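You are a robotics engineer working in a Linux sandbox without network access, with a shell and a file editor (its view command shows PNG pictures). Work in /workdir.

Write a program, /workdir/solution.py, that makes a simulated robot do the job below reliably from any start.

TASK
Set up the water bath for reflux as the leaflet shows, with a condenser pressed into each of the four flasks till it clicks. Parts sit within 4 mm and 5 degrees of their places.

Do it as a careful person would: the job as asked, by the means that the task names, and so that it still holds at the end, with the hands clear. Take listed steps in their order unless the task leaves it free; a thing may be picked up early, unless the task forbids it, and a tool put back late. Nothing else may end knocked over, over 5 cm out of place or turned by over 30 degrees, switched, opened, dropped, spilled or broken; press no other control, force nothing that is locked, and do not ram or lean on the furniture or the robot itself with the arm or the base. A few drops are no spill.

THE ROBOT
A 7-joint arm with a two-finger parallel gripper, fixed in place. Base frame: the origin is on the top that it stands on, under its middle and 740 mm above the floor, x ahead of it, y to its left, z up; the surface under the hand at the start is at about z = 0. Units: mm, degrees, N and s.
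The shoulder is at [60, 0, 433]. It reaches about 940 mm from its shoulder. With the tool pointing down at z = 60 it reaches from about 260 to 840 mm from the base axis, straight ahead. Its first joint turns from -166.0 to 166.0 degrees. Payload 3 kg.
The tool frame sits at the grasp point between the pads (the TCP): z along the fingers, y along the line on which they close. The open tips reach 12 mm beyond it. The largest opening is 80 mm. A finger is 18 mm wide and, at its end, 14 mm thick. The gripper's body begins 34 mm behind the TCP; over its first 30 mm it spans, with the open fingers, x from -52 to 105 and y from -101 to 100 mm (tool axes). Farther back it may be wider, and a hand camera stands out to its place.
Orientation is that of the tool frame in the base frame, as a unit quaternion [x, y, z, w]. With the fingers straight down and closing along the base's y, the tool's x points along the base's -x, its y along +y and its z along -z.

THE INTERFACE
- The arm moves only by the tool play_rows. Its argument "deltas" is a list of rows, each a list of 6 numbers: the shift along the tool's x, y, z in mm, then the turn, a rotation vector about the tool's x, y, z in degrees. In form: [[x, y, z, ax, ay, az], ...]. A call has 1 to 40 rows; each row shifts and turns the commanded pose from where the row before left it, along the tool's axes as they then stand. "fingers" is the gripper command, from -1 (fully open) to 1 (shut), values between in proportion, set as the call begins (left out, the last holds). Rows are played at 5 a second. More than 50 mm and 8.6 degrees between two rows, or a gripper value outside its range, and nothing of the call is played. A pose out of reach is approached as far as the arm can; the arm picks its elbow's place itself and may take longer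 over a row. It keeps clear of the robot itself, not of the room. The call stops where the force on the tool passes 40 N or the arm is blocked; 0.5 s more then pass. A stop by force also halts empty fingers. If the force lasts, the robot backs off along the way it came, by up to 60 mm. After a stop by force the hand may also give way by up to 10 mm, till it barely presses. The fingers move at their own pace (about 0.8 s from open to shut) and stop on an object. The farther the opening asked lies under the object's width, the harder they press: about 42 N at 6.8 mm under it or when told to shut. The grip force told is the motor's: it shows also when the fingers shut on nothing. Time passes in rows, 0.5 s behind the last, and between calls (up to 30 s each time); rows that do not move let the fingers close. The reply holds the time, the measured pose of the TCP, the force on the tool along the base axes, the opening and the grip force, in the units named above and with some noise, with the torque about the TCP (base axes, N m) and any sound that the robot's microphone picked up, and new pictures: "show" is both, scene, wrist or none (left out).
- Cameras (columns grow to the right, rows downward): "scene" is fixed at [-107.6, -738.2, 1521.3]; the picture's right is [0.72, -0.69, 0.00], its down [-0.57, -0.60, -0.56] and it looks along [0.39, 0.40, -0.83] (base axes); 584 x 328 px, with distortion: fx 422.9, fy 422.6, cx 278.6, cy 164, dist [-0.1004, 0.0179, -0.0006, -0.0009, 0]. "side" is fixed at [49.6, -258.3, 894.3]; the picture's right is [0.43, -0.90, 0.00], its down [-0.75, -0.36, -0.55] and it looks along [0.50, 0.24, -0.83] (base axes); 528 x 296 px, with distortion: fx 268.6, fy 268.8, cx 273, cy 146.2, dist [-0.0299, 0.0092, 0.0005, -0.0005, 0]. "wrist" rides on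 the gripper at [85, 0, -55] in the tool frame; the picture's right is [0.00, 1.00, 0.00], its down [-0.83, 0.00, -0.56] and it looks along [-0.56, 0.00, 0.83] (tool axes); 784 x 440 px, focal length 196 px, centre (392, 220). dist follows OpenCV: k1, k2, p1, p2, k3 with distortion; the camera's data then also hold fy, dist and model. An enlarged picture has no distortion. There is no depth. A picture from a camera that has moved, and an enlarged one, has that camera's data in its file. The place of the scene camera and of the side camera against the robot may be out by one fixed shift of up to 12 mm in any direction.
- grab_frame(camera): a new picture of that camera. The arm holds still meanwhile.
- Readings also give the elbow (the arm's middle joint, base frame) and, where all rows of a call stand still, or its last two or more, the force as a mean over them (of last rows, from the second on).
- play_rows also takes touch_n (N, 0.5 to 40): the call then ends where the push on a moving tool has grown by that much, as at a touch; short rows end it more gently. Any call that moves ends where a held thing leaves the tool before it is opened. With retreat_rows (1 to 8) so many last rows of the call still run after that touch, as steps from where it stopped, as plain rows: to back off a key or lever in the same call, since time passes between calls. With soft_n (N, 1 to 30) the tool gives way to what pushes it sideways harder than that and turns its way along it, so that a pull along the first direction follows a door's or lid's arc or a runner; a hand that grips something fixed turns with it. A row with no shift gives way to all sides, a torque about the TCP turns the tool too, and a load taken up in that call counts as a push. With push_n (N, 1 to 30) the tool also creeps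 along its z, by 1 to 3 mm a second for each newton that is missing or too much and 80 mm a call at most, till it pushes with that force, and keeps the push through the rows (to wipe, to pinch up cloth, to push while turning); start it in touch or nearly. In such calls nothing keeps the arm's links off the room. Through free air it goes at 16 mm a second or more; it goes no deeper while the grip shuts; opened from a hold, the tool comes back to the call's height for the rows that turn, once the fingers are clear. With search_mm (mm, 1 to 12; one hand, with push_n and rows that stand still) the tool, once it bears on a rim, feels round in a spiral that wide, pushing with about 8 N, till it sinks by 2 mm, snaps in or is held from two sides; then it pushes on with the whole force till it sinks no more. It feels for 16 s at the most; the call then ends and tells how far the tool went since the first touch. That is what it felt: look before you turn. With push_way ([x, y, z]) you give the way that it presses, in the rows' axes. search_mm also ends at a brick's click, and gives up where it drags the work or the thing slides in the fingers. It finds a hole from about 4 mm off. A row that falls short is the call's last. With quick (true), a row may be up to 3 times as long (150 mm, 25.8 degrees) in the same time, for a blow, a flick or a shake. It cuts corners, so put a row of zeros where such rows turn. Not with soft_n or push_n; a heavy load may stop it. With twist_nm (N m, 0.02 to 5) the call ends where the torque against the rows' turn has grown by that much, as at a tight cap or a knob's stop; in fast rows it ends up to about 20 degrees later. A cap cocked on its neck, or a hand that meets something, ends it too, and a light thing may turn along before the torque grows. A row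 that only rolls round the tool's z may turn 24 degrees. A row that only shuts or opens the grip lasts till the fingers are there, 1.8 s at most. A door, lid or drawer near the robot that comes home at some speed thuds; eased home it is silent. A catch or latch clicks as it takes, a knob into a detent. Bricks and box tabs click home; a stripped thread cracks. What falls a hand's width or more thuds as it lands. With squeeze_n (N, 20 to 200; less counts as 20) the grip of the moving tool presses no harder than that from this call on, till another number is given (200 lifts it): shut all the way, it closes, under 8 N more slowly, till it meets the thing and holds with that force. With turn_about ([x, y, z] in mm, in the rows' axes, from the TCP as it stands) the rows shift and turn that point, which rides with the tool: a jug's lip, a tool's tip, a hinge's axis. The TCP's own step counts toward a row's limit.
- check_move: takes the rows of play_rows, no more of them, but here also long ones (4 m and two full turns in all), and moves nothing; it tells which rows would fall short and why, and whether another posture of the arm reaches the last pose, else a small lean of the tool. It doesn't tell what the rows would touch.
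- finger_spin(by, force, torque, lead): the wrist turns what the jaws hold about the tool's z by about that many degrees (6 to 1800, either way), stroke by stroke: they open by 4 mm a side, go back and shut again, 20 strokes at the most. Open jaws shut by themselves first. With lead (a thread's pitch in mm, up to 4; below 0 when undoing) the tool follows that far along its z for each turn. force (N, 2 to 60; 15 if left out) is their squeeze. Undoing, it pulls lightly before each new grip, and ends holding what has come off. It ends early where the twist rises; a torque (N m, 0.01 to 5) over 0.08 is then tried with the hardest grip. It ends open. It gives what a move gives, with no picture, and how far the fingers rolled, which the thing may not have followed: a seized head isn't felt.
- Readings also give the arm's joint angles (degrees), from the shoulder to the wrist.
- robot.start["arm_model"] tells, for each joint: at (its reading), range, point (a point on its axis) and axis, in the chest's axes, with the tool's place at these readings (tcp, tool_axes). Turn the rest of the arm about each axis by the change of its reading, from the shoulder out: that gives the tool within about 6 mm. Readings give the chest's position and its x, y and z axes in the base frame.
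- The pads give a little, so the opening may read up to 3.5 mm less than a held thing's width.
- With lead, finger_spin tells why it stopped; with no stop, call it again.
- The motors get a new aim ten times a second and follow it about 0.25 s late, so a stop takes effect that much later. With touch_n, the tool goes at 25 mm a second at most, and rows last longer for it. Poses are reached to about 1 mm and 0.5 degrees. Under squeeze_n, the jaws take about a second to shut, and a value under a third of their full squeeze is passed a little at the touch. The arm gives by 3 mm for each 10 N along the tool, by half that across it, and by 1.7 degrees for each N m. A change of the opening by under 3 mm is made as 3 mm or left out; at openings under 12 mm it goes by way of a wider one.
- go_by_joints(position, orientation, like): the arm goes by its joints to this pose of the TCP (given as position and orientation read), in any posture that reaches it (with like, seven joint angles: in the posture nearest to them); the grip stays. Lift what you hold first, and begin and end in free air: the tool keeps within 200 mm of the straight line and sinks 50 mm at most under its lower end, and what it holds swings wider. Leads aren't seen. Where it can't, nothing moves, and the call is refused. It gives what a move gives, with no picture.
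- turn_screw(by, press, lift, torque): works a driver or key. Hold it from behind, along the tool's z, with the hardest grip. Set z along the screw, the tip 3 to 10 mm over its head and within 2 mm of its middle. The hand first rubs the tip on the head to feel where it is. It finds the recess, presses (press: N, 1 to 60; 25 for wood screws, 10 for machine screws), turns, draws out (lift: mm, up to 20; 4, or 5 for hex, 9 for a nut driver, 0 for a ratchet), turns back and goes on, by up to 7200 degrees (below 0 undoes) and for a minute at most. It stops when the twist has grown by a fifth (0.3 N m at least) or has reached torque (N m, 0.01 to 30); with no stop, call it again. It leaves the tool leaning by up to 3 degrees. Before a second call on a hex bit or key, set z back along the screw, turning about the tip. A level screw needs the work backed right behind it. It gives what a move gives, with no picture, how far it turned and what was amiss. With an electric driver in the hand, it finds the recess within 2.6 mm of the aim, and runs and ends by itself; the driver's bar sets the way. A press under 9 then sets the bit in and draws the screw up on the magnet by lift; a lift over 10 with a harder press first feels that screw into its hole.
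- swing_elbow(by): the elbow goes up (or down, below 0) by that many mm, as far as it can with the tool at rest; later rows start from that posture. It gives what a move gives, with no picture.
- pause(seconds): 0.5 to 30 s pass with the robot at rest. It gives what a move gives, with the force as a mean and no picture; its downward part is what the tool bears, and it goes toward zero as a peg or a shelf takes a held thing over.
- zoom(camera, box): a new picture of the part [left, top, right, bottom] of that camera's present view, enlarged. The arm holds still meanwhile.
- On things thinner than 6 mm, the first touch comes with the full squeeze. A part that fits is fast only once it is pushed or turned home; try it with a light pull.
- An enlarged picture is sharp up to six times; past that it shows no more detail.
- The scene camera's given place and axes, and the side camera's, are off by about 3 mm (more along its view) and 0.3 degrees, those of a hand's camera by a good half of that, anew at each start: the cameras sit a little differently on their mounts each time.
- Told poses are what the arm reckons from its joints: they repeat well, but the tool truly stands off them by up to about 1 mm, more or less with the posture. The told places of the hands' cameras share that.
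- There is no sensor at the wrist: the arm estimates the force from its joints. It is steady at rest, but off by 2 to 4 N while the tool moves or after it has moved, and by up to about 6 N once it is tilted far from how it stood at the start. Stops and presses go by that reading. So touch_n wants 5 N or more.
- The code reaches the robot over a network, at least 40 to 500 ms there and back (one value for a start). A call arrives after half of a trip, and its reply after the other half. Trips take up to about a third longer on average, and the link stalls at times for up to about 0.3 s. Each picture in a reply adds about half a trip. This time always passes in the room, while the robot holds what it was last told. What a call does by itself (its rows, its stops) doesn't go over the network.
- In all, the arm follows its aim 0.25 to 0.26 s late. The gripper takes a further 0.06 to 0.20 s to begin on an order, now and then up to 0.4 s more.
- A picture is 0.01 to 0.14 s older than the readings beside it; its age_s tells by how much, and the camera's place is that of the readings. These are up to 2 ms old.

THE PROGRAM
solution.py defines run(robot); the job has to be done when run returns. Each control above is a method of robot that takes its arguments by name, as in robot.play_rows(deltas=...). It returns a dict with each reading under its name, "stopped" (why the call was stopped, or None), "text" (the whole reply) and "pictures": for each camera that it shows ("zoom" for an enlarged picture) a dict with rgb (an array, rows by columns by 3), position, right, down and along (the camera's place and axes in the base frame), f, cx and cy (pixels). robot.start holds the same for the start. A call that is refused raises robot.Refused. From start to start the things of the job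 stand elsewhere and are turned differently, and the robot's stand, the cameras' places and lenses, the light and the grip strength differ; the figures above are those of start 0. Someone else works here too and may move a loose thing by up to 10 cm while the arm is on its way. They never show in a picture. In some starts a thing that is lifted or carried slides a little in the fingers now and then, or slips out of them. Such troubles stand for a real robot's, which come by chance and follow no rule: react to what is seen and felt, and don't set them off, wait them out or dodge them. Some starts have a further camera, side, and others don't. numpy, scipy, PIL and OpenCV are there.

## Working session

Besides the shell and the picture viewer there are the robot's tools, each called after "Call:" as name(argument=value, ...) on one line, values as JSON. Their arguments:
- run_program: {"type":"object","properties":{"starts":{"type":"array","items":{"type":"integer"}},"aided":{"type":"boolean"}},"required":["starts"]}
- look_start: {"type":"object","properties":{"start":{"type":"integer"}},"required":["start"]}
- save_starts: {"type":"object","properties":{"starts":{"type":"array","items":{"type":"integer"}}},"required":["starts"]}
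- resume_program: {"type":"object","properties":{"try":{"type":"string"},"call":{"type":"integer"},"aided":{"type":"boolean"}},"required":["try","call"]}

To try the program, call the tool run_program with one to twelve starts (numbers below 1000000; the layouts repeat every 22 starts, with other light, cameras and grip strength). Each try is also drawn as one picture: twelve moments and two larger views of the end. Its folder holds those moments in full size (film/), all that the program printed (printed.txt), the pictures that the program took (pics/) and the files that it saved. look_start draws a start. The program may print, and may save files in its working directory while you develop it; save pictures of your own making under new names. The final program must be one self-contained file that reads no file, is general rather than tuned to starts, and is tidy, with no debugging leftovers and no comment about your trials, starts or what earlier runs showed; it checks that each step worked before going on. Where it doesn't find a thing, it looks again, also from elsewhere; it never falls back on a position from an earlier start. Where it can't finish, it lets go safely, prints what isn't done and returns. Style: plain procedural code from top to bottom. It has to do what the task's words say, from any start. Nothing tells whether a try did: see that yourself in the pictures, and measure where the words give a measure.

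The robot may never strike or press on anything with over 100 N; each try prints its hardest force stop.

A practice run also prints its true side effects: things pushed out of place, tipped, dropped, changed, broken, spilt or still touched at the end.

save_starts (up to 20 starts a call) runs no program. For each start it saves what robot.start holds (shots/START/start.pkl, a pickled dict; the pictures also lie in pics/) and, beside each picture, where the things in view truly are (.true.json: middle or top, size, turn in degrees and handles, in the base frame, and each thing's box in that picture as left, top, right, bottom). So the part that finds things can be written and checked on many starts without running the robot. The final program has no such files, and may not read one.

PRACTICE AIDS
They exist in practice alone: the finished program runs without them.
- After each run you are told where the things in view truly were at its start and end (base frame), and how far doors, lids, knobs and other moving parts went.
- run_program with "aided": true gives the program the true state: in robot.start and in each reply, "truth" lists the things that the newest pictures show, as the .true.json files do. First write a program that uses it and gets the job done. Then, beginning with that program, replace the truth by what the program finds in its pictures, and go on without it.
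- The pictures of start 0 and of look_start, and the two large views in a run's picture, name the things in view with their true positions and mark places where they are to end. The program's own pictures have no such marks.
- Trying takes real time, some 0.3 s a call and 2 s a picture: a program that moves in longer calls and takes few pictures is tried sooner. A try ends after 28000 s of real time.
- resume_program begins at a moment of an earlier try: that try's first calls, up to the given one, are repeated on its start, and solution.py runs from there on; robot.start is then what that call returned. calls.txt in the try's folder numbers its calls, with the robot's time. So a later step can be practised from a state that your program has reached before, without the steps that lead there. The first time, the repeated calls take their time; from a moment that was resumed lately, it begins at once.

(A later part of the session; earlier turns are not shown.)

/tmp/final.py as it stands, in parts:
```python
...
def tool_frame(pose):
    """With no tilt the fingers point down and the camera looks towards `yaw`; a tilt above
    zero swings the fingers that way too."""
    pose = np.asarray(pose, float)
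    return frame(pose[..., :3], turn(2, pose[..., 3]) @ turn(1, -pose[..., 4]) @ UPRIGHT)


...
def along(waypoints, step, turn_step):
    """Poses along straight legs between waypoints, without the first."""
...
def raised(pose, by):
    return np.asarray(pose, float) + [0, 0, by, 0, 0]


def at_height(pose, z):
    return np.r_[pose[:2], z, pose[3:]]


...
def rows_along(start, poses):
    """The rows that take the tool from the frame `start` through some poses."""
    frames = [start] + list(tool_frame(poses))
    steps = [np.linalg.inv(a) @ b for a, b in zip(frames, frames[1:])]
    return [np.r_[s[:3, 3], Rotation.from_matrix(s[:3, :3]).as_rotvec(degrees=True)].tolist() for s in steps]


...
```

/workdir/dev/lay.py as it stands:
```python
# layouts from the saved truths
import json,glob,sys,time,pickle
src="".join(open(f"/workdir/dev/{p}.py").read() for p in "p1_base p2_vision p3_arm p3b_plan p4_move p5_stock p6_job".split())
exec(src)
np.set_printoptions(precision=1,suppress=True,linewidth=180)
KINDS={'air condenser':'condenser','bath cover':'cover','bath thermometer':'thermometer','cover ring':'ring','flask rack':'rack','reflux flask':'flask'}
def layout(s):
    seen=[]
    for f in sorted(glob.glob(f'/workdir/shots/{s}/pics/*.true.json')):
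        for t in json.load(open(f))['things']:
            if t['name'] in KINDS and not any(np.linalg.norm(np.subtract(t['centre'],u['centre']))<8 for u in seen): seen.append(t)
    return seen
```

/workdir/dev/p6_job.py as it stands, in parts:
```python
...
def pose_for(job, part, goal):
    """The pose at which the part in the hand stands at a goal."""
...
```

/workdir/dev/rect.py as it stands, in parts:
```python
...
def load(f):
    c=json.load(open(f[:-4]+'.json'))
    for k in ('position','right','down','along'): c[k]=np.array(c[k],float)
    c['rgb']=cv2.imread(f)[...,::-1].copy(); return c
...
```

Call:
resume_program(try="033_start117", call=153, aided=true)

```text
start 117: the program ran to its end; ended at 684 s after 148 calls; force stops 0; side effects: none; picture: runs/042_start117/film.png
truly, at the start (base frame, mm): flask rack middle [239.0, 192.0, 36.0], turned 7.0 degrees; bath cover middle [264.0, -59.0, 18.0], turned 2.0 degrees; reflux flask middle [677.0, 38.0, 55.0], turned 165.0 degrees; cover ring middle [454.0, -94.0, 12.0], turned 172.0 degrees; reflux flask middle [792.0, 16.0, 55.0], turned -179.0 degrees; cover ring middle [559.0, -115.0, 12.0], turned -178.0 degrees; reflux flask middle [922.0, 16.0, 55.0], turned 176.0 degrees; cover ring middle [680.0, -60.0, 12.0], turned 173.0 degrees; reflux flask middle [883.0, -109.0, 55.0], turned 157.0 degrees; cover ring middle [785.0, -83.0, 12.0], turned 179.0 degrees; bath thermometer middle [885.0, 181.0, 101.0], turned -172.0 degrees; air condenser middle [682.0, 153.0, 124.0], turned -172.0 degrees; air condenser middle [732.0, 160.0, 124.0], turned -172.0 degrees; air condenser middle [781.0, 167.0, 124.0], turned -172.0 degrees; air condenser middle [831.0, 174.0,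 124.0], turned -172.0 degrees
truly, at the end (base frame, mm): flask rack middle [511.0, 81.0, 62.0], turned 0.0 degrees; bath cover middle [264.0, -59.0, 18.0], turned 2.0 degrees; reflux flask middle [555.0, 126.0, 85.0], turned -169.0 degrees; cover ring middle [454.0, -94.0, 12.0], turned 172.0 degrees; reflux flask middle [554.0, 37.0, 85.0], turned -176.0 degrees; cover ring middle [559.0, -115.0, 12.0], turned -178.0 degrees; reflux flask middle [896.0, -31.0, 23.0], turned -158.0 degrees; cover ring middle [680.0, -60.0, 12.0], turned 173.0 degrees; reflux flask middle [467.0, 125.0, 85.0], turned 31.0 degrees; cover ring middle [785.0, -83.0, 12.0], turned 179.0 degrees; bath thermometer middle [885.0, 181.0, 101.0], turned -172.0 degrees; air condenser middle [630.0, 198.0, 13.0], turned -157.0 degrees; air condenser middle [732.0, 160.0, 124.0], turned -172.0 degrees; air condenser middle [781.0, 167.0, 124.0], turned -172.0 degrees; air condenser middle [831.0, 174.0, 124.0], turned -172.0 degrees
Traceback (most recent call last):
  File "solution.py", line 1783, in stand_up
    place = shift_fallen(job, place)
  File "solution.py", line 1745, in shift_fallen
    raise OutOfReach(STRANDED)
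<run_path>.OutOfReach: it has fallen over where it can be neither taken nor pushed into the open

During handling of the above exception, another exception occurred:

Traceback (most recent call last):
  File "solution.py", line 1992, in run
    MODE(robot)
    ~~~~^^^^^^^
  File "solution.py", line 1998, in <lambda>
    MODE = lambda robot: rest_of(three_in(robot, [(239,192),(677,38),(792,16),(883,-109),(922,16)]), 2)
                         ~~~~~~~^^^^^^^^^^^^^^^^^^^^^^^^^^^^^^^^^^^^^^^^^^^^^^^^^^^^^^^^^^^^^^^^^^^^^^^
  File "solution.py", line 1968, in rest_of
    install(job, kind, job["bath"] @ level_frame(*spot, SEATING[kind]["foot"]))
    ~~~~~~~^^^^^^^^^^^^^^^^^^^^^^^^^^^^^^^^^^^^^^^^^^^^^^^^^^^^^^^^^^^^^^^^^^^^
  File "solution.py", line 1822, in install
    stand_up(job)
    ~~~~~~~~^^^^^
  File "solution.py", line 1787, in stand_up
    borrow_condenser(job, job["bath"] @ level_frame(0, 0, MOUTH + 20), push, new_thing("flask", place))
    ~~~~~~~~~~~~~~~~^^^^^^^^^^^^^^^^^^^^^^^^^^^^^^^^^^^^^^^^^^^^^^^^^^^^^^^^^^^^^^^^^^^^^^^^^^^^^^^^^^^
  File "solution.py", line 1685, in borrow_condenser
    plan = approach(job, condenser, plans(job["things"], condenser, goal))
  File "solution.py", line 1387, in approach
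    glide(job, plan["down"][1:], fingers=1 - HOLD[kind]["gap"] / 40)
    ~~~~~^^^^^^^^^^^^^^^^^^^^^^^^^^^^^^^^^^^^^^^^^^^^^^^^^^^^^^^^^^^
  File "solution.py", line 1162, in glide
    stopped = travel(job, list(waypoints) + [waypoints[-1]], speed, **options)
                                             ~~~~~~~~~^^^^
IndexError: list index out of range
```

```bash
cd /workdir && grep -v "stock\|sight" runs/042_start117/log.txt | cut -c1-200 | head -60
```

```text
 24  300s bath [509.7, 79.8, 0.0] -0.11 agree=0.96 blue=0.09 mount=[-0.56, -0.48, 4.56] bloom=0.6
 54  360s fallen [940.2, -50.1, 32.0] -165.66 score=0.49 shown=1.0
 54  360s fallen [960.9, 263.7, 32.0] 35.03 score=0.3 shown=0.73
 54  360s fallen [1177.8, -188.7, 32.0] 89.39 score=0.19 shown=1.0
 54  360s fallen [901.9, -222.5, 32.0] -38.94 score=0.18 shown=1.0
 54  360s fallen [1098.6, -190.3, 32.0] 88.17 score=0.17 shown=1.0
 54  360s fallen [903.8, 157.8, 32.0] 100.31 score=0.35 shown=0.48
 54  360s fallen [676.2, 123.5, 32.0] -82.87 score=0.35 shown=0.44
 54  360s fallen [819.4, -194.1, 32.0] -85.77 score=0.13 shown=1.0
 54  360s fallen [884.8, 184.6, 32.0] -27.27 score=0.31 shown=0.42
 57  377s fallen [950.8, -50.0, 32.0] -172.25 score=0.74 shown=1.0
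 60  398s fallen [952.0, -49.5, 32.0] -172.09 score=0.63 shown=1.0
 60  398s plan grip=[194.0, 0.0, 153.0, 0.0] want=[14.0, 18.0, -0.0, 100.0, 0.0, 62.0, -180.0]
 64  417s hover condenser true[682, 153, 124] tilt0 err[0.9, -0.3, 0.0] lean 0.0 moved[0.7, -1.0, 0.0] score=0.76
 67  422s grip condenser true[682, 153, 124] tilt0 err[1.1, -0.5, 0.1] lean 0.0 gap 20.3 F[-1.0, -1.0, 0.0] lag[0.6, -0.5, 0.2]
 71  426s hand condenser true[682, 153, 202] tilt0 err[0.4, 0.4, -0.7] lean 0.2 moved[-0.1, 0.1, -0.3] score=0.91
 73  429s hand condenser true[509, 80, 322] tilt0 err[0.5, -0.4, 0.3] lean 0.3 moved[0.1, -0.0, 0.0] score=0.84
 74  429s push start=[912.0, -151.0, 127.0, 18.0, 45.0] end=[830.0, -161.0, 127.0, 18.0, 45.0]
 77  442s rod condenser true[959, -137, 81] tilt45 err[-0.4, -0.8, -1.1] lean 45.0
 79  446s rod condenser true[881, -146, 85] tilt51 err[-5.5, -1.7, -5.6] lean 44.6
 83  458s hand condenser true[502, 78, 323] tilt6 err[0.1, 0.2, 0.2] lean 5.6 moved[-6.9, -1.3, 0.4] score=0.94
 85  464s entry condenser lean 0.1 togoal[-0.3, -0.2, 36.0] gap 20.3 F[-1.0, -0.0, -1.0] lag[-0.5, -1.2, 0.3]
 90  470s down condenser true[683, 153, 124] tilt1 err[0.4, -0.2, -0.2] lean 0.1 togoal[0.3, 0.0, -0.2] gap 20.3 F[-1.0, -0.0, 0.0] lag[0.0, 0.0, 0.0] text=TOUCH sway=0.0
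 96  478s fallen [886.3, -62.5, 32.0] -160.14 score=0.53 shown=1.0
 96  478s fallen [1181.7, -68.0, 32.0] 164.37 score=0.42 shown=0.43
 96  478s fallen [1186.4, -97.3, 32.0] 158.30 score=0.43 shown=0.4
 96  478s fallen [736.5, -194.1, 32.0] -87.22 score=0.14 shown=1.0
 96  478s fallen [891.8, 138.3, 32.0] -0.93 score=0.35 shown=0.24
 96  478s fallen [845.9, -293.2, 32.0] 149.97 score=0.01 shown=1.0
 96  478s fallen [757.2, -278.0, 32.0] -139.00 score=0.01 shown=1.0
 96  478s fallen [1050.2, -277.5, 32.0] 140.75 score=0.0 shown=1.0
 96  478s fallen [1126.4, -288.6, 32.0] 129.75 score=0.0 shown=0.96
 99  497s fallen [95.4, 20.3, 32.0] -87.15 score=0.33 shown=0.66
 99  497s fallen [271.6, 21.4, 32.0] 88.10 score=0.22 shown=0.96
 99  497s fallen [178.8, 126.4, 32.0] 178.26 score=0.18 shown=1.0
 99  497s fallen [386.9, -170.8, 32.0] 18.84 score=0.18 shown=0.94
 99  497s fallen [138.1, -158.8, 32.0] -28.47 score=0.18 shown=0.87
 99  497s fallen [493.3, -173.2, 32.0] 40.58 score=0.16 shown=0.78
 99  497s fallen [133.6, 147.1, 32.0] 27.80 score=0.1 shown=0.71
 99  497s fallen [445.1, 280.9, 32.0] 150.03 score=0.05 shown=0.18
 99  497s fallen [474.7, 274.4, 32.0] 0.00 score=0.0 shown=0.0
102  515s fallen [882.5, -63.5, 32.0] -159.14 score=0.53 shown=0.77
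102  515s fallen [1004.6, -117.5, 32.0] 109.20 score=0.33 shown=0.6
102  515s fallen [598.2, 24.4, 32.0] -135.01 score=0.31 shown=0.62
102  515s fallen [903.9, 160.6, 32.0] 102.89 score=0.32 shown=0.51
102  515s fallen [658.5, 126.1, 32.0] -86.79 score=0.3 shown=0.52
102  515s fallen [608.4, 117.2, 32.0] -178.69 score=0.33 shown=0.44
102  515s fallen [595.1, 80.0, 32.0] -176.77 score=0.45 shown=0.31
102  515s fallen [909.3, 202.5, 32.0] 67.46 score=0.51 shown=0.25
102  515s fallen [540.9, 115.6, 32.0] -42.54 score=0.91 shown=0.13
105  533s fallen [249.0, -0.2, 32.0] -76.18 score=0.26 shown=0.9
105  533s fallen [678.1, 123.9, 32.0] -85.32 score=0.34 shown=0.49
105  533s fallen [282.4, -205.6, 32.0] 82.39 score=0.17 shown=1.0
105  533s fallen [643.7, -213.5, 32.0] 71.76 score=0.12 shown=1.0
105  533s fallen [525.5, 23.4, 32.0] -107.36 score=0.76 shown=0.14
105  533s fallen [529.2, 106.4, 32.0] -74.44 score=0.68 shown=0.13
105  533s fallen [394.2, -341.1, 32.0] -160.19 score=0.0 shown=1.0
105  533s fallen [470.3, 116.8, 32.0] 0.00 score=0.0 shown=0.0
105  533s fallen [494.3, -345.2, 32.0] 0.00 score=0.0 shown=1.0
108  548s fallen [885.7, -62.7, 32.0] -161.01 score=0.7 shown=1.0
```

```bash
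cd /workdir && grep -v "stock\|sight" runs/042_start117/log.txt | cut -c1-230 | tail -n +61 | grep -v "score=0.[0-4]"; python3 - <<'E'
import pickle
L=pickle.load(open('/workdir/runs/042_start117/log.pkl','rb'))
for e in L:
    if e['label'] in('push','rod'): print(e['n'],e['label'],e['pose'].round(),e['joints'],e['reply']['contact_force'],e['reply']['stopped'])
E
tail -n 32 runs/042_start117/calls.txt | awk '{printf "%s:%s:%s ", $1, $2, substr($4,1,2)}'
```

```text
111  565s fallen [886.6, -62.4, 32.0] -161.02 score=0.76 shown=1.0
111  565s plan grip=[194.0, 0.0, 153.0, 0.0] want=[14.0, 18.0, 0.0, 100.0, 0.0, 62.0, -180.0]
115  584s hover condenser true[682, 152, 124] tilt0 err[0.5, 0.5, 0.0] lean 0.0 moved[-0.4, -0.3, 0.0] score=0.73
118  589s grip condenser true[682, 152, 124] tilt0 err[0.4, 1.0, 0.1] lean 0.1 gap 20.3 F[-1.0, -0.0, 1.0] lag[-0.1, 0.0, 0.1]
122  593s hand condenser true[682, 153, 181] tilt0 err[0.2, -0.2, -0.5] lean 0.2 moved[0.3, -0.5, -0.4] score=0.92
124  596s hand condenser true[509, 79, 323] tilt1 err[0.8, 0.1, -0.6] lean 0.3 moved[0.1, -0.3, 0.1] score=0.87
125  596s push start=[872.0, -155.0, 150.0, -37.0, 30.0] end=[803.0, 44.0, 150.0, -37.0, 30.0]
128  611s rod condenser true[900, -174, 92] tilt30 err[-1.0, 0.2, -0.4] lean 30.0
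131  621s rod condenser true[845, 12, 106] tilt52 err[-14.0, 11.4, -15.1] lean 30.2
135  634s hand condenser true[488, 75, 324] tilt21 err[0.8, 0.0, -0.8] lean 21.0 moved[-22.0, -2.7, 1.2] score=0.71
143  647s fallen [864.3, 12.8, 32.0] -144.28 score=0.75 shown=1.0
146  665s fallen [864.8, 13.7, 32.0] -144.67 score=0.81 shown=1.0
146  665s plan grip=[190.0, 0.0, 153.0, 0.0] want=[10.0, -16.0, 0.0, 134.0, 0.0, 62.0, -180.0]
74 push [510.  80. 391. 190.   0.] [  11.4  -12.7   -1.4  139.2   -0.4   53.6 -179.6] [0.6, -0.3, -1.2] None
77 rod [ 912. -151.  127.   18.   45.] [ -7.5  77.5  -5.2  48.7  65.2  24.3 -78.6] [-0.7, 1.9, -2.0] None
79 rod [ 830. -161.  127.   18.   45.] [ -14.9   59.9    5.8   78.    81.2   16.8 -106.2] [-0.5, 0.4, -2.0] None
125 push [510.  80. 391. 190.   0.] [   9.7  -12.8    0.4  139.1   -0.2   53.7 -179.9] [0.6, -0.3, 0.3] None
128 rod [ 872. -155.  150.  -37.   30.] [ 12.3  69.6 -31.4  68.8  24.3  22.9  22.9] [-0.8, 0.2, -1.7] None
131 rod [803.  44. 150. -37.  30.] [ 40.1  61.4 -39.1  92.7  26.1  17.6  36.9] [-1.9, -1.0, -1.5] None
270:588.0:pl 271:589.1:pl 272:590.1:pl 273:591.9:pl 274:592.9:pl 275:593.0:zo 276:596.4:pl 277:596.5:zo 278:598.7:ch 279:607.1:pl 280:610.7:pl 281:610.8:gr 282:619.4:pl 283:620.6:pl 284:620.7:gr 285:621.9:pl 286:630.7:pl 287:633.5:pl 288:633.5:zo 289:638.7:pl 290:639.8:pl 291:640.8:pl 292:642.4:pl 293:644.0:pl 294:645.8:go 295:646.9:pa 296:647.0:zo 297:664.1:go 298:665.1:pa 299:665.2:zo 300:683.9:go 301:684.0:ch 
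```

```bash
cd /workdir && ls runs/042_start117/film; python3 - <<'E'
import pickle,cv2,numpy as np
L=pickle.load(open('/workdir/runs/042_start117/log.pkl','rb'))
ims=[]
for e in L:
    if e['n']>=128 and e['label'] in('rod','hand','stock'):
        print(e['n'],e['label'],e['pose'].round(),e['joints'],e['reply']['finger_gap'],[(t['centre'],t['tilt']) for t in (e['truth']['things'] if isinstance(e['truth'],dict) else e['truth']) if t['name']=='air condenser'][:1])
        if e['raw']: ims.append(cv2.resize(cv2.imdecode(e['raw']['rgb'],1),(588,330)))
cv2.imwrite('v/a.png',np.vstack([np.hstack(ims[:2]),np.hstack(ims[2:4])]))
E
```

```text
00_259s.png
01_288s.png
02_307s.png
03_344s.png
04_376s.png
05_419s.png
06_442s.png
07_496s.png
08_532s.png
09_596s.png
10_631s.png
11_684s.png
128 rod [ 872. -155.  150.  -37.   30.] [ 12.3  69.6 -31.4  68.8  24.3  22.9  22.9] 19.9 [([900.0, -174.0, 92.0], 30)]
131 rod [803.  44. 150. -37.  30.] [ 40.1  61.4 -39.1  92.7  26.1  17.6  36.9] 19.9 [([845.0, 12.0, 106.0], 52)]
135 hand [510.  80. 391. 190.   0.] [  29.9  -13.6  -19.6  139.2   -5.4   53.5 -175.9] 19.9 [([488.0, 75.0, 324.0], 21)]
143 stock [815. -57. 385. 176. -12.] [  -4.    33.7   -0.4   80.3    0.2   54.  -180.4] 37.8 [([630.0, 198.0, 13.0], 92)]
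146 stock [824. -29. 385. 178. -12.] [  -2.5   35.2    0.5   77.9   -0.5   54.9 -179.6] 37.8 [([630.0, 198.0, 13.0], 92)]
```

View /workdir/v/a.png

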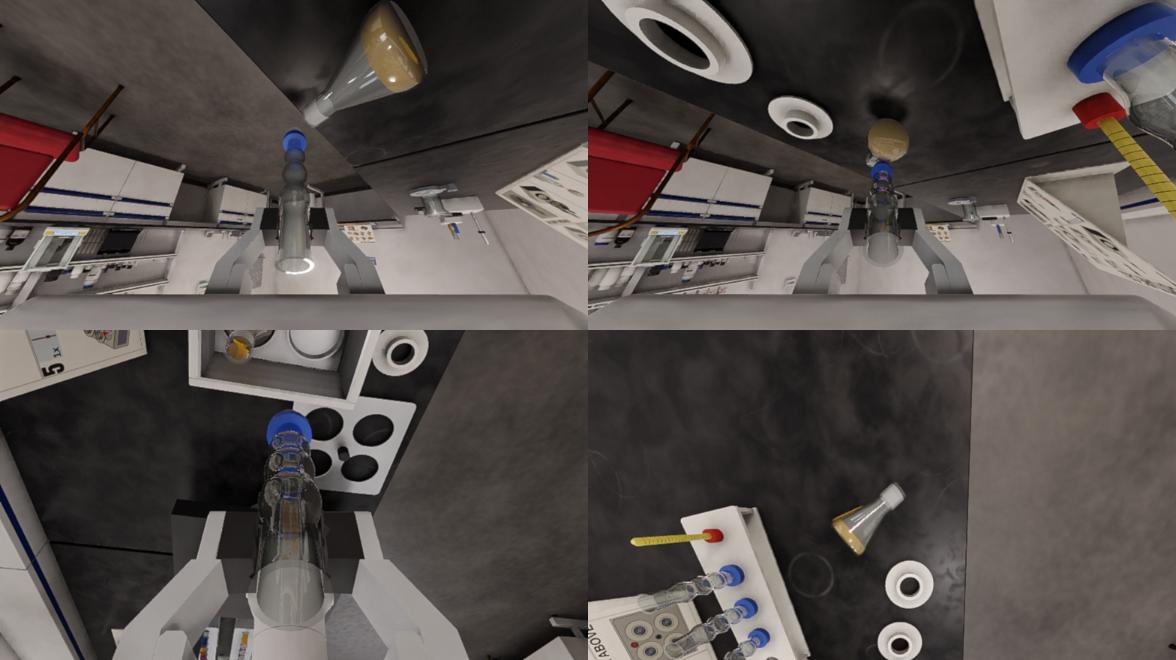

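```bash
cd /workdir && grep -A6 "^135" runs/042_start117/log.txt | cut -c1-330; grep -n "stop" runs/042_start117/log.txt | cut -c1-300; sed -n 286,294p runs/042_start117/calls.txt
```

```text
135  634s hand condenser true[488, 75, 324] tilt21 err[0.8, 0.0, -0.8] lean 21.0 moved[-22.0, -2.7, 1.2] score=0.71
143  647s stock ho1 ra0 co1 fl0 ri4
143  647s fallen [864.3, 12.8, 32.0] -144.28 score=0.75 shown=1.0
146  665s stock ho1 ra0 co1 fl0 ri4
146  665s fallen [864.8, 13.7, 32.0] -144.67 score=0.81 shown=1.0
146  665s plan grip=[190.0, 0.0, 153.0, 0.0] want=[10.0, -16.0, 0.0, 134.0, 0.0, 62.0, -180.0]
286 630.7 s play_rows
287 633.5 s play_rows
288 633.5 s zoom
289 638.7 s play_rows
290 639.8 s play_rows
291 640.8 s play_rows
292 642.4 s play_rows
293 644.0 s play_rows
294 645.8 s go_by_joints
```

```bash
cd /workdir && cat > solution.py <<'E'
def run(robot):
    print(robot.start["text"][:900]); print(robot.start["stopped"])
E
```

```text
(no output)
```

Call:
resume_program(try="042_start117", call=290)

```text
start 117: the program ran to its end; ended at 640 s after 0 calls; force stops 0; side effects: reflux condenser0 is still touched; picture: runs/043_start117/film.png
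truly, at the start (base frame, mm): flask rack middle [239.0, 192.0, 36.0], turned 7.0 degrees; bath cover middle [264.0, -59.0, 18.0], turned 2.0 degrees; reflux flask middle [677.0, 38.0, 55.0], turned 165.0 degrees; cover ring middle [454.0, -94.0, 12.0], turned 172.0 degrees; reflux flask middle [792.0, 16.0, 55.0], turned -179.0 degrees; cover ring middle [559.0, -115.0, 12.0], turned -178.0 degrees; reflux flask middle [922.0, 16.0, 55.0], turned 176.0 degrees; cover ring middle [680.0, -60.0, 12.0], turned 173.0 degrees; reflux flask middle [883.0, -109.0, 55.0], turned 157.0 degrees; cover ring middle [785.0, -83.0, 12.0], turned 179.0 degrees; bath thermometer middle [885.0, 181.0, 101.0], turned -172.0 degrees; air condenser middle [682.0, 153.0, 124.0], turned -172.0 degrees; air condenser middle [732.0, 160.0, 124.0], turned -172.0 degrees; air condenser middle [781.0, 167.0, 124.0], turned -172.0 degrees; air condenser middle [831.0, 174.0, 124.0], turned -172.0 degrees
truly, at the end (base frame, mm): flask rack middle [511.0, 81.0, 62.0], turned 0.0 degrees; bath cover middle [264.0, -59.0, 18.0], turned 2.0 degrees; reflux flask middle [555.0, 126.0, 85.0], turned -169.0 degrees; cover ring middle [454.0, -94.0, 12.0], turned 172.0 degrees; reflux flask middle [554.0, 37.0, 85.0], turned -176.0 degrees; cover ring middle [559.0, -115.0, 12.0], turned -178.0 degrees; reflux flask middle [932.0, -26.0, 24.0], turned -145.0 degrees; cover ring middle [680.0, -60.0, 12.0], turned 173.0 degrees; reflux flask middle [467.0, 125.0, 85.0], turned 31.0 degrees; cover ring middle [785.0, -83.0, 12.0], turned 179.0 degrees; bath thermometer middle [885.0, 181.0, 101.0], turned -172.0 degrees; air condenser middle [674.0, 149.0, 150.0], turned 179.0 degrees; air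 condenser middle [732.0, 160.0, 124.0], turned -172.0 degrees; air condenser middle [781.0, 167.0, 124.0], turned -172.0 degrees; air condenser middle [831.0, 174.0, 124.0], turned -172.0 degrees; condenser holder middle [786.0, 167.0, 31.0], turned 8.0 degrees
time: 640.1
position: [683.4, 151.6, 219.7]
orientation: [0.993, 0.12, -0.001, 0.001]
contact_force: [-0.9, 0.4, -0.1]
moment: [0.07, -0.12, 0.05]
finger_gap: 19.9
gripper_force: 42.2
joint angles: [27.9, 32.9, -15.3, 106.2, 12.1, 42.7, -187.8]
elbow: [281.0, 92.1, 654.9]
joints allow a turn about the tool's z of: [330.0, -60.0]
chest position: [0.2, 0.0, 433.0]
chest axes: [[1.0, 0.0, 0.0], [0.0, 1.0, 0.0], [0.0, 0.0, 1.0]]
stopped in row 4: the force on the tool changed by as much as was asked; the commanded pose now lies on the row's line, as far along as the tool got
stopped in row 4: the force on the tool changed by as much as was asked; the commanded pose now lies on the row's line, as far along as the tool got
```

```bash
cd /workdir && python3 dev/final.py >/dev/null; export OMP_NUM_THREADS=1; sed -n '/^def put_back/,/^def let_go/p' dev/p6_job.py; cat > dev/n8.py <<'E'
exec(open('/workdir/dev/lay.py').read())
L=pickle.load(open('/workdir/runs/042_start117/log.pkl','rb'))
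e=[x for x in L if x['n']==135][0]; g=[x for x in L if x['n']==118][0]
part=dict(e['part'],hold=np.linalg.inv(e['tool'])@e['place'])
pose=raised(g['pose'],37.5); job=dict(pose=pose,tool=tool_frame(pose),aim=tool_frame(pose))
p=pose_for(job,part,g['place']); print(pose,p)
poses=along([pose,at_height(p,pose[2]),raised(p,36)],12,3.75); print(np.array(rows_along(job['aim'],poses)))
E
python3 dev/n8.py
```

```text
def put_back(job, part, trail, stood):
    """Takes the part in the hand back the way it came, or else sets it down where it is."""
    if len(trail) < 2 or not is_held(job, part):
        return
    origin = moved_to(stood, stood[:2, 3] + (trail[1] - trail[0])[:2])
    try:
        look_in_hand(job, part)
        sag = sag_of(part, trail, stood)
        way = [raised(pose, sag) for pose in trail[:1:-1]]
        glide(job, [at_height(job["pose"], max(job["pose"][2], trail[-1][2] + sag))] + way, 100)
        for sway in (0, 1.5, 2.5, 4):
            if sway:
                glide(job, [raised(job["pose"], 12)], 40)
                look_in_hand(job, part)
            if lower(job, part, [(origin, HOLD[part["kind"]]["free"] - 10)], sway) < 10:
                break
        part["place"] = origin
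    except Trouble:
        if is_held(job, part):
            travel(job, [raised(job["pose"], -(job["tool"] @ part["hold"])[2, 3])], 25, touch_n=6)


def let_go(job, part):
[682.5 152.9 230.1 193.8   0. ] [678.6 151.4 195.  193.8 -21.2]
[[-0.7  0.1  0.  -0.   3.5  0. ]
 [-0.7  0.1 -0.   0.   3.5 -0. ]
 [-0.7  0.1 -0.1 -0.   3.5 -0. ]
 [-0.7  0.1 -0.1  0.   3.5  0. ]
 [-0.7  0.1 -0.2 -0.   3.5 -0. ]
 [-0.7  0.1 -0.2 -0.   3.5 -0. ]
 [ 0.3  0.  -0.9  0.  -0.  -0. ]]
```

```bash
cd /workdir && cat > solution.py <<'E'
def run(robot):
    print(robot.start["text"][:900]); print(robot.start["stopped"])
E
```

```text
(no output)
```

Call:
resume_program(try="042_start117", call=289)

```text
start 117: the program ran to its end; ended at 637 s after 0 calls; force stops 0; side effects: none; picture: runs/044_start117/film.png
truly, at the start (base frame, mm): flask rack middle [239.0, 192.0, 36.0], turned 7.0 degrees; bath cover middle [264.0, -59.0, 18.0], turned 2.0 degrees; reflux flask middle [677.0, 38.0, 55.0], turned 165.0 degrees; cover ring middle [454.0, -94.0, 12.0], turned 172.0 degrees; reflux flask middle [792.0, 16.0, 55.0], turned -179.0 degrees; cover ring middle [559.0, -115.0, 12.0], turned -178.0 degrees; reflux flask middle [922.0, 16.0, 55.0], turned 176.0 degrees; cover ring middle [680.0, -60.0, 12.0], turned 173.0 degrees; reflux flask middle [883.0, -109.0, 55.0], turned 157.0 degrees; cover ring middle [785.0, -83.0, 12.0], turned 179.0 degrees; bath thermometer middle [885.0, 181.0, 101.0], turned -172.0 degrees; air condenser middle [682.0, 153.0, 124.0], turned -172.0 degrees; air condenser middle [732.0, 160.0, 124.0], turned -172.0 degrees; air condenser middle [781.0, 167.0, 124.0], turned -172.0 degrees; air condenser middle [831.0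, 174.0, 124.0], turned -172.0 degrees
truly, at the end (base frame, mm): flask rack middle [511.0, 81.0, 62.0], turned 0.0 degrees; bath cover middle [264.0, -59.0, 18.0], turned 2.0 degrees; reflux flask middle [555.0, 126.0, 85.0], turned -169.0 degrees; cover ring middle [454.0, -94.0, 12.0], turned 172.0 degrees; reflux flask middle [554.0, 37.0, 85.0], turned -176.0 degrees; cover ring middle [559.0, -115.0, 12.0], turned -178.0 degrees; reflux flask middle [886.0, -126.0, 24.0], turned 43.0 degrees; cover ring middle [681.0, -64.0, 12.0], turned 176.0 degrees; reflux flask middle [467.0, 125.0, 85.0], turned 31.0 degrees; cover ring middle [785.0, -83.0, 12.0], turned 179.0 degrees; bath thermometer middle [885.0, 181.0, 101.0], turned -172.0 degrees; air condenser middle [711.0, -7.0, 13.0], turned 101.0 degrees; air condenser middle [732.0, 160.0, 124.0], turned -172.0 degrees; air condenser middle [781.0, 167.0, 124.0], turned -172.0 degrees; air condenser middle [831.0, 174.0, 124.0], turned -172.0 degrees; condenser holder middle [786.0, 167.0, 31.0], turned 8.0 degrees
time: 637.3
position: [683.5, 151.8, 229.2]
orientation: [0.993, 0.121, 0.0, 0.002]
contact_force: [-2.3, 0.1, -0.3]
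moment: [0.11, -0.07, -0.04]
finger_gap: 0.0
gripper_force: 32.7
joint angles: [27.9, 31.8, -15.3, 106.3, 11.5, 43.5, -187.5]
elbow: [277.0, 90.1, 659.9]
joints allow a turn about the tool's z of: [330.0, -60.0]
chest position: [0.2, 0.0, 433.0]
chest axes: [[1.0, 0.0, 0.0], [0.0, 1.0, 0.0], [0.0, 0.0, 1.0]]
None
```

```bash
cd /workdir; ls dev; wc -l dev/p*.py; cat dev/build.sh
```

```text
build.sh
c1.py
c2.py
c3.py
c4.py
e1.py
e2.py
e3.py
e4.py
e5.py
final.py
final_v1.py
final_v2.py
final_v3.py
full.py
g1.py
g2.py
g3.py
g4.py
g5.py
g6.py
g7.py
h1.py
h2.py
h3.py
k1.py
k2.py
k3.py
k4.py
k5.py
k6.py
k7.py
k8.py
k9.py
lay.py
lib0.py
log.py
m1.py
m2.py
m3.py
m4.py
m5.py
m6.py
mont.py
n1.py
n2.py
n3.py
n4.py
n5.py
n5_0.pkl
n5_1.pkl
n6.py
n7.py
n8.py
p1_base.py
p2_vision.py
p3_arm.py
p3b_plan.py
p4_move.py
p5_stock.py
p6_job.py
pushes.pkl
q1.py
q2.py
q3.py
q4.py
q5.py
q6.py
r1.py
r2.py
r3.py
r4.py
r5.py
r6.py
rect.py
show.py
show2.py
state.py
sub.py
t1.py
vt.py
x1.py
  112 dev/p1_base.py
  464 dev/p2_vision.py
  186 dev/p3_arm.py
  341 dev/p3b_plan.py
  130 dev/p4_move.py
  120 dev/p5_stock.py
  515 dev/p6_job.py
 1868 total
cd /workdir/dev; cat p1_base.py p2_vision.py p3_arm.py p3b_plan.py p4_move.py p5_stock.py p6_job.py log.py > ../solution.py; python3 -m pyflakes ../solution.py 2>/dev/null || python3 -m py_compile ../solution.py
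```

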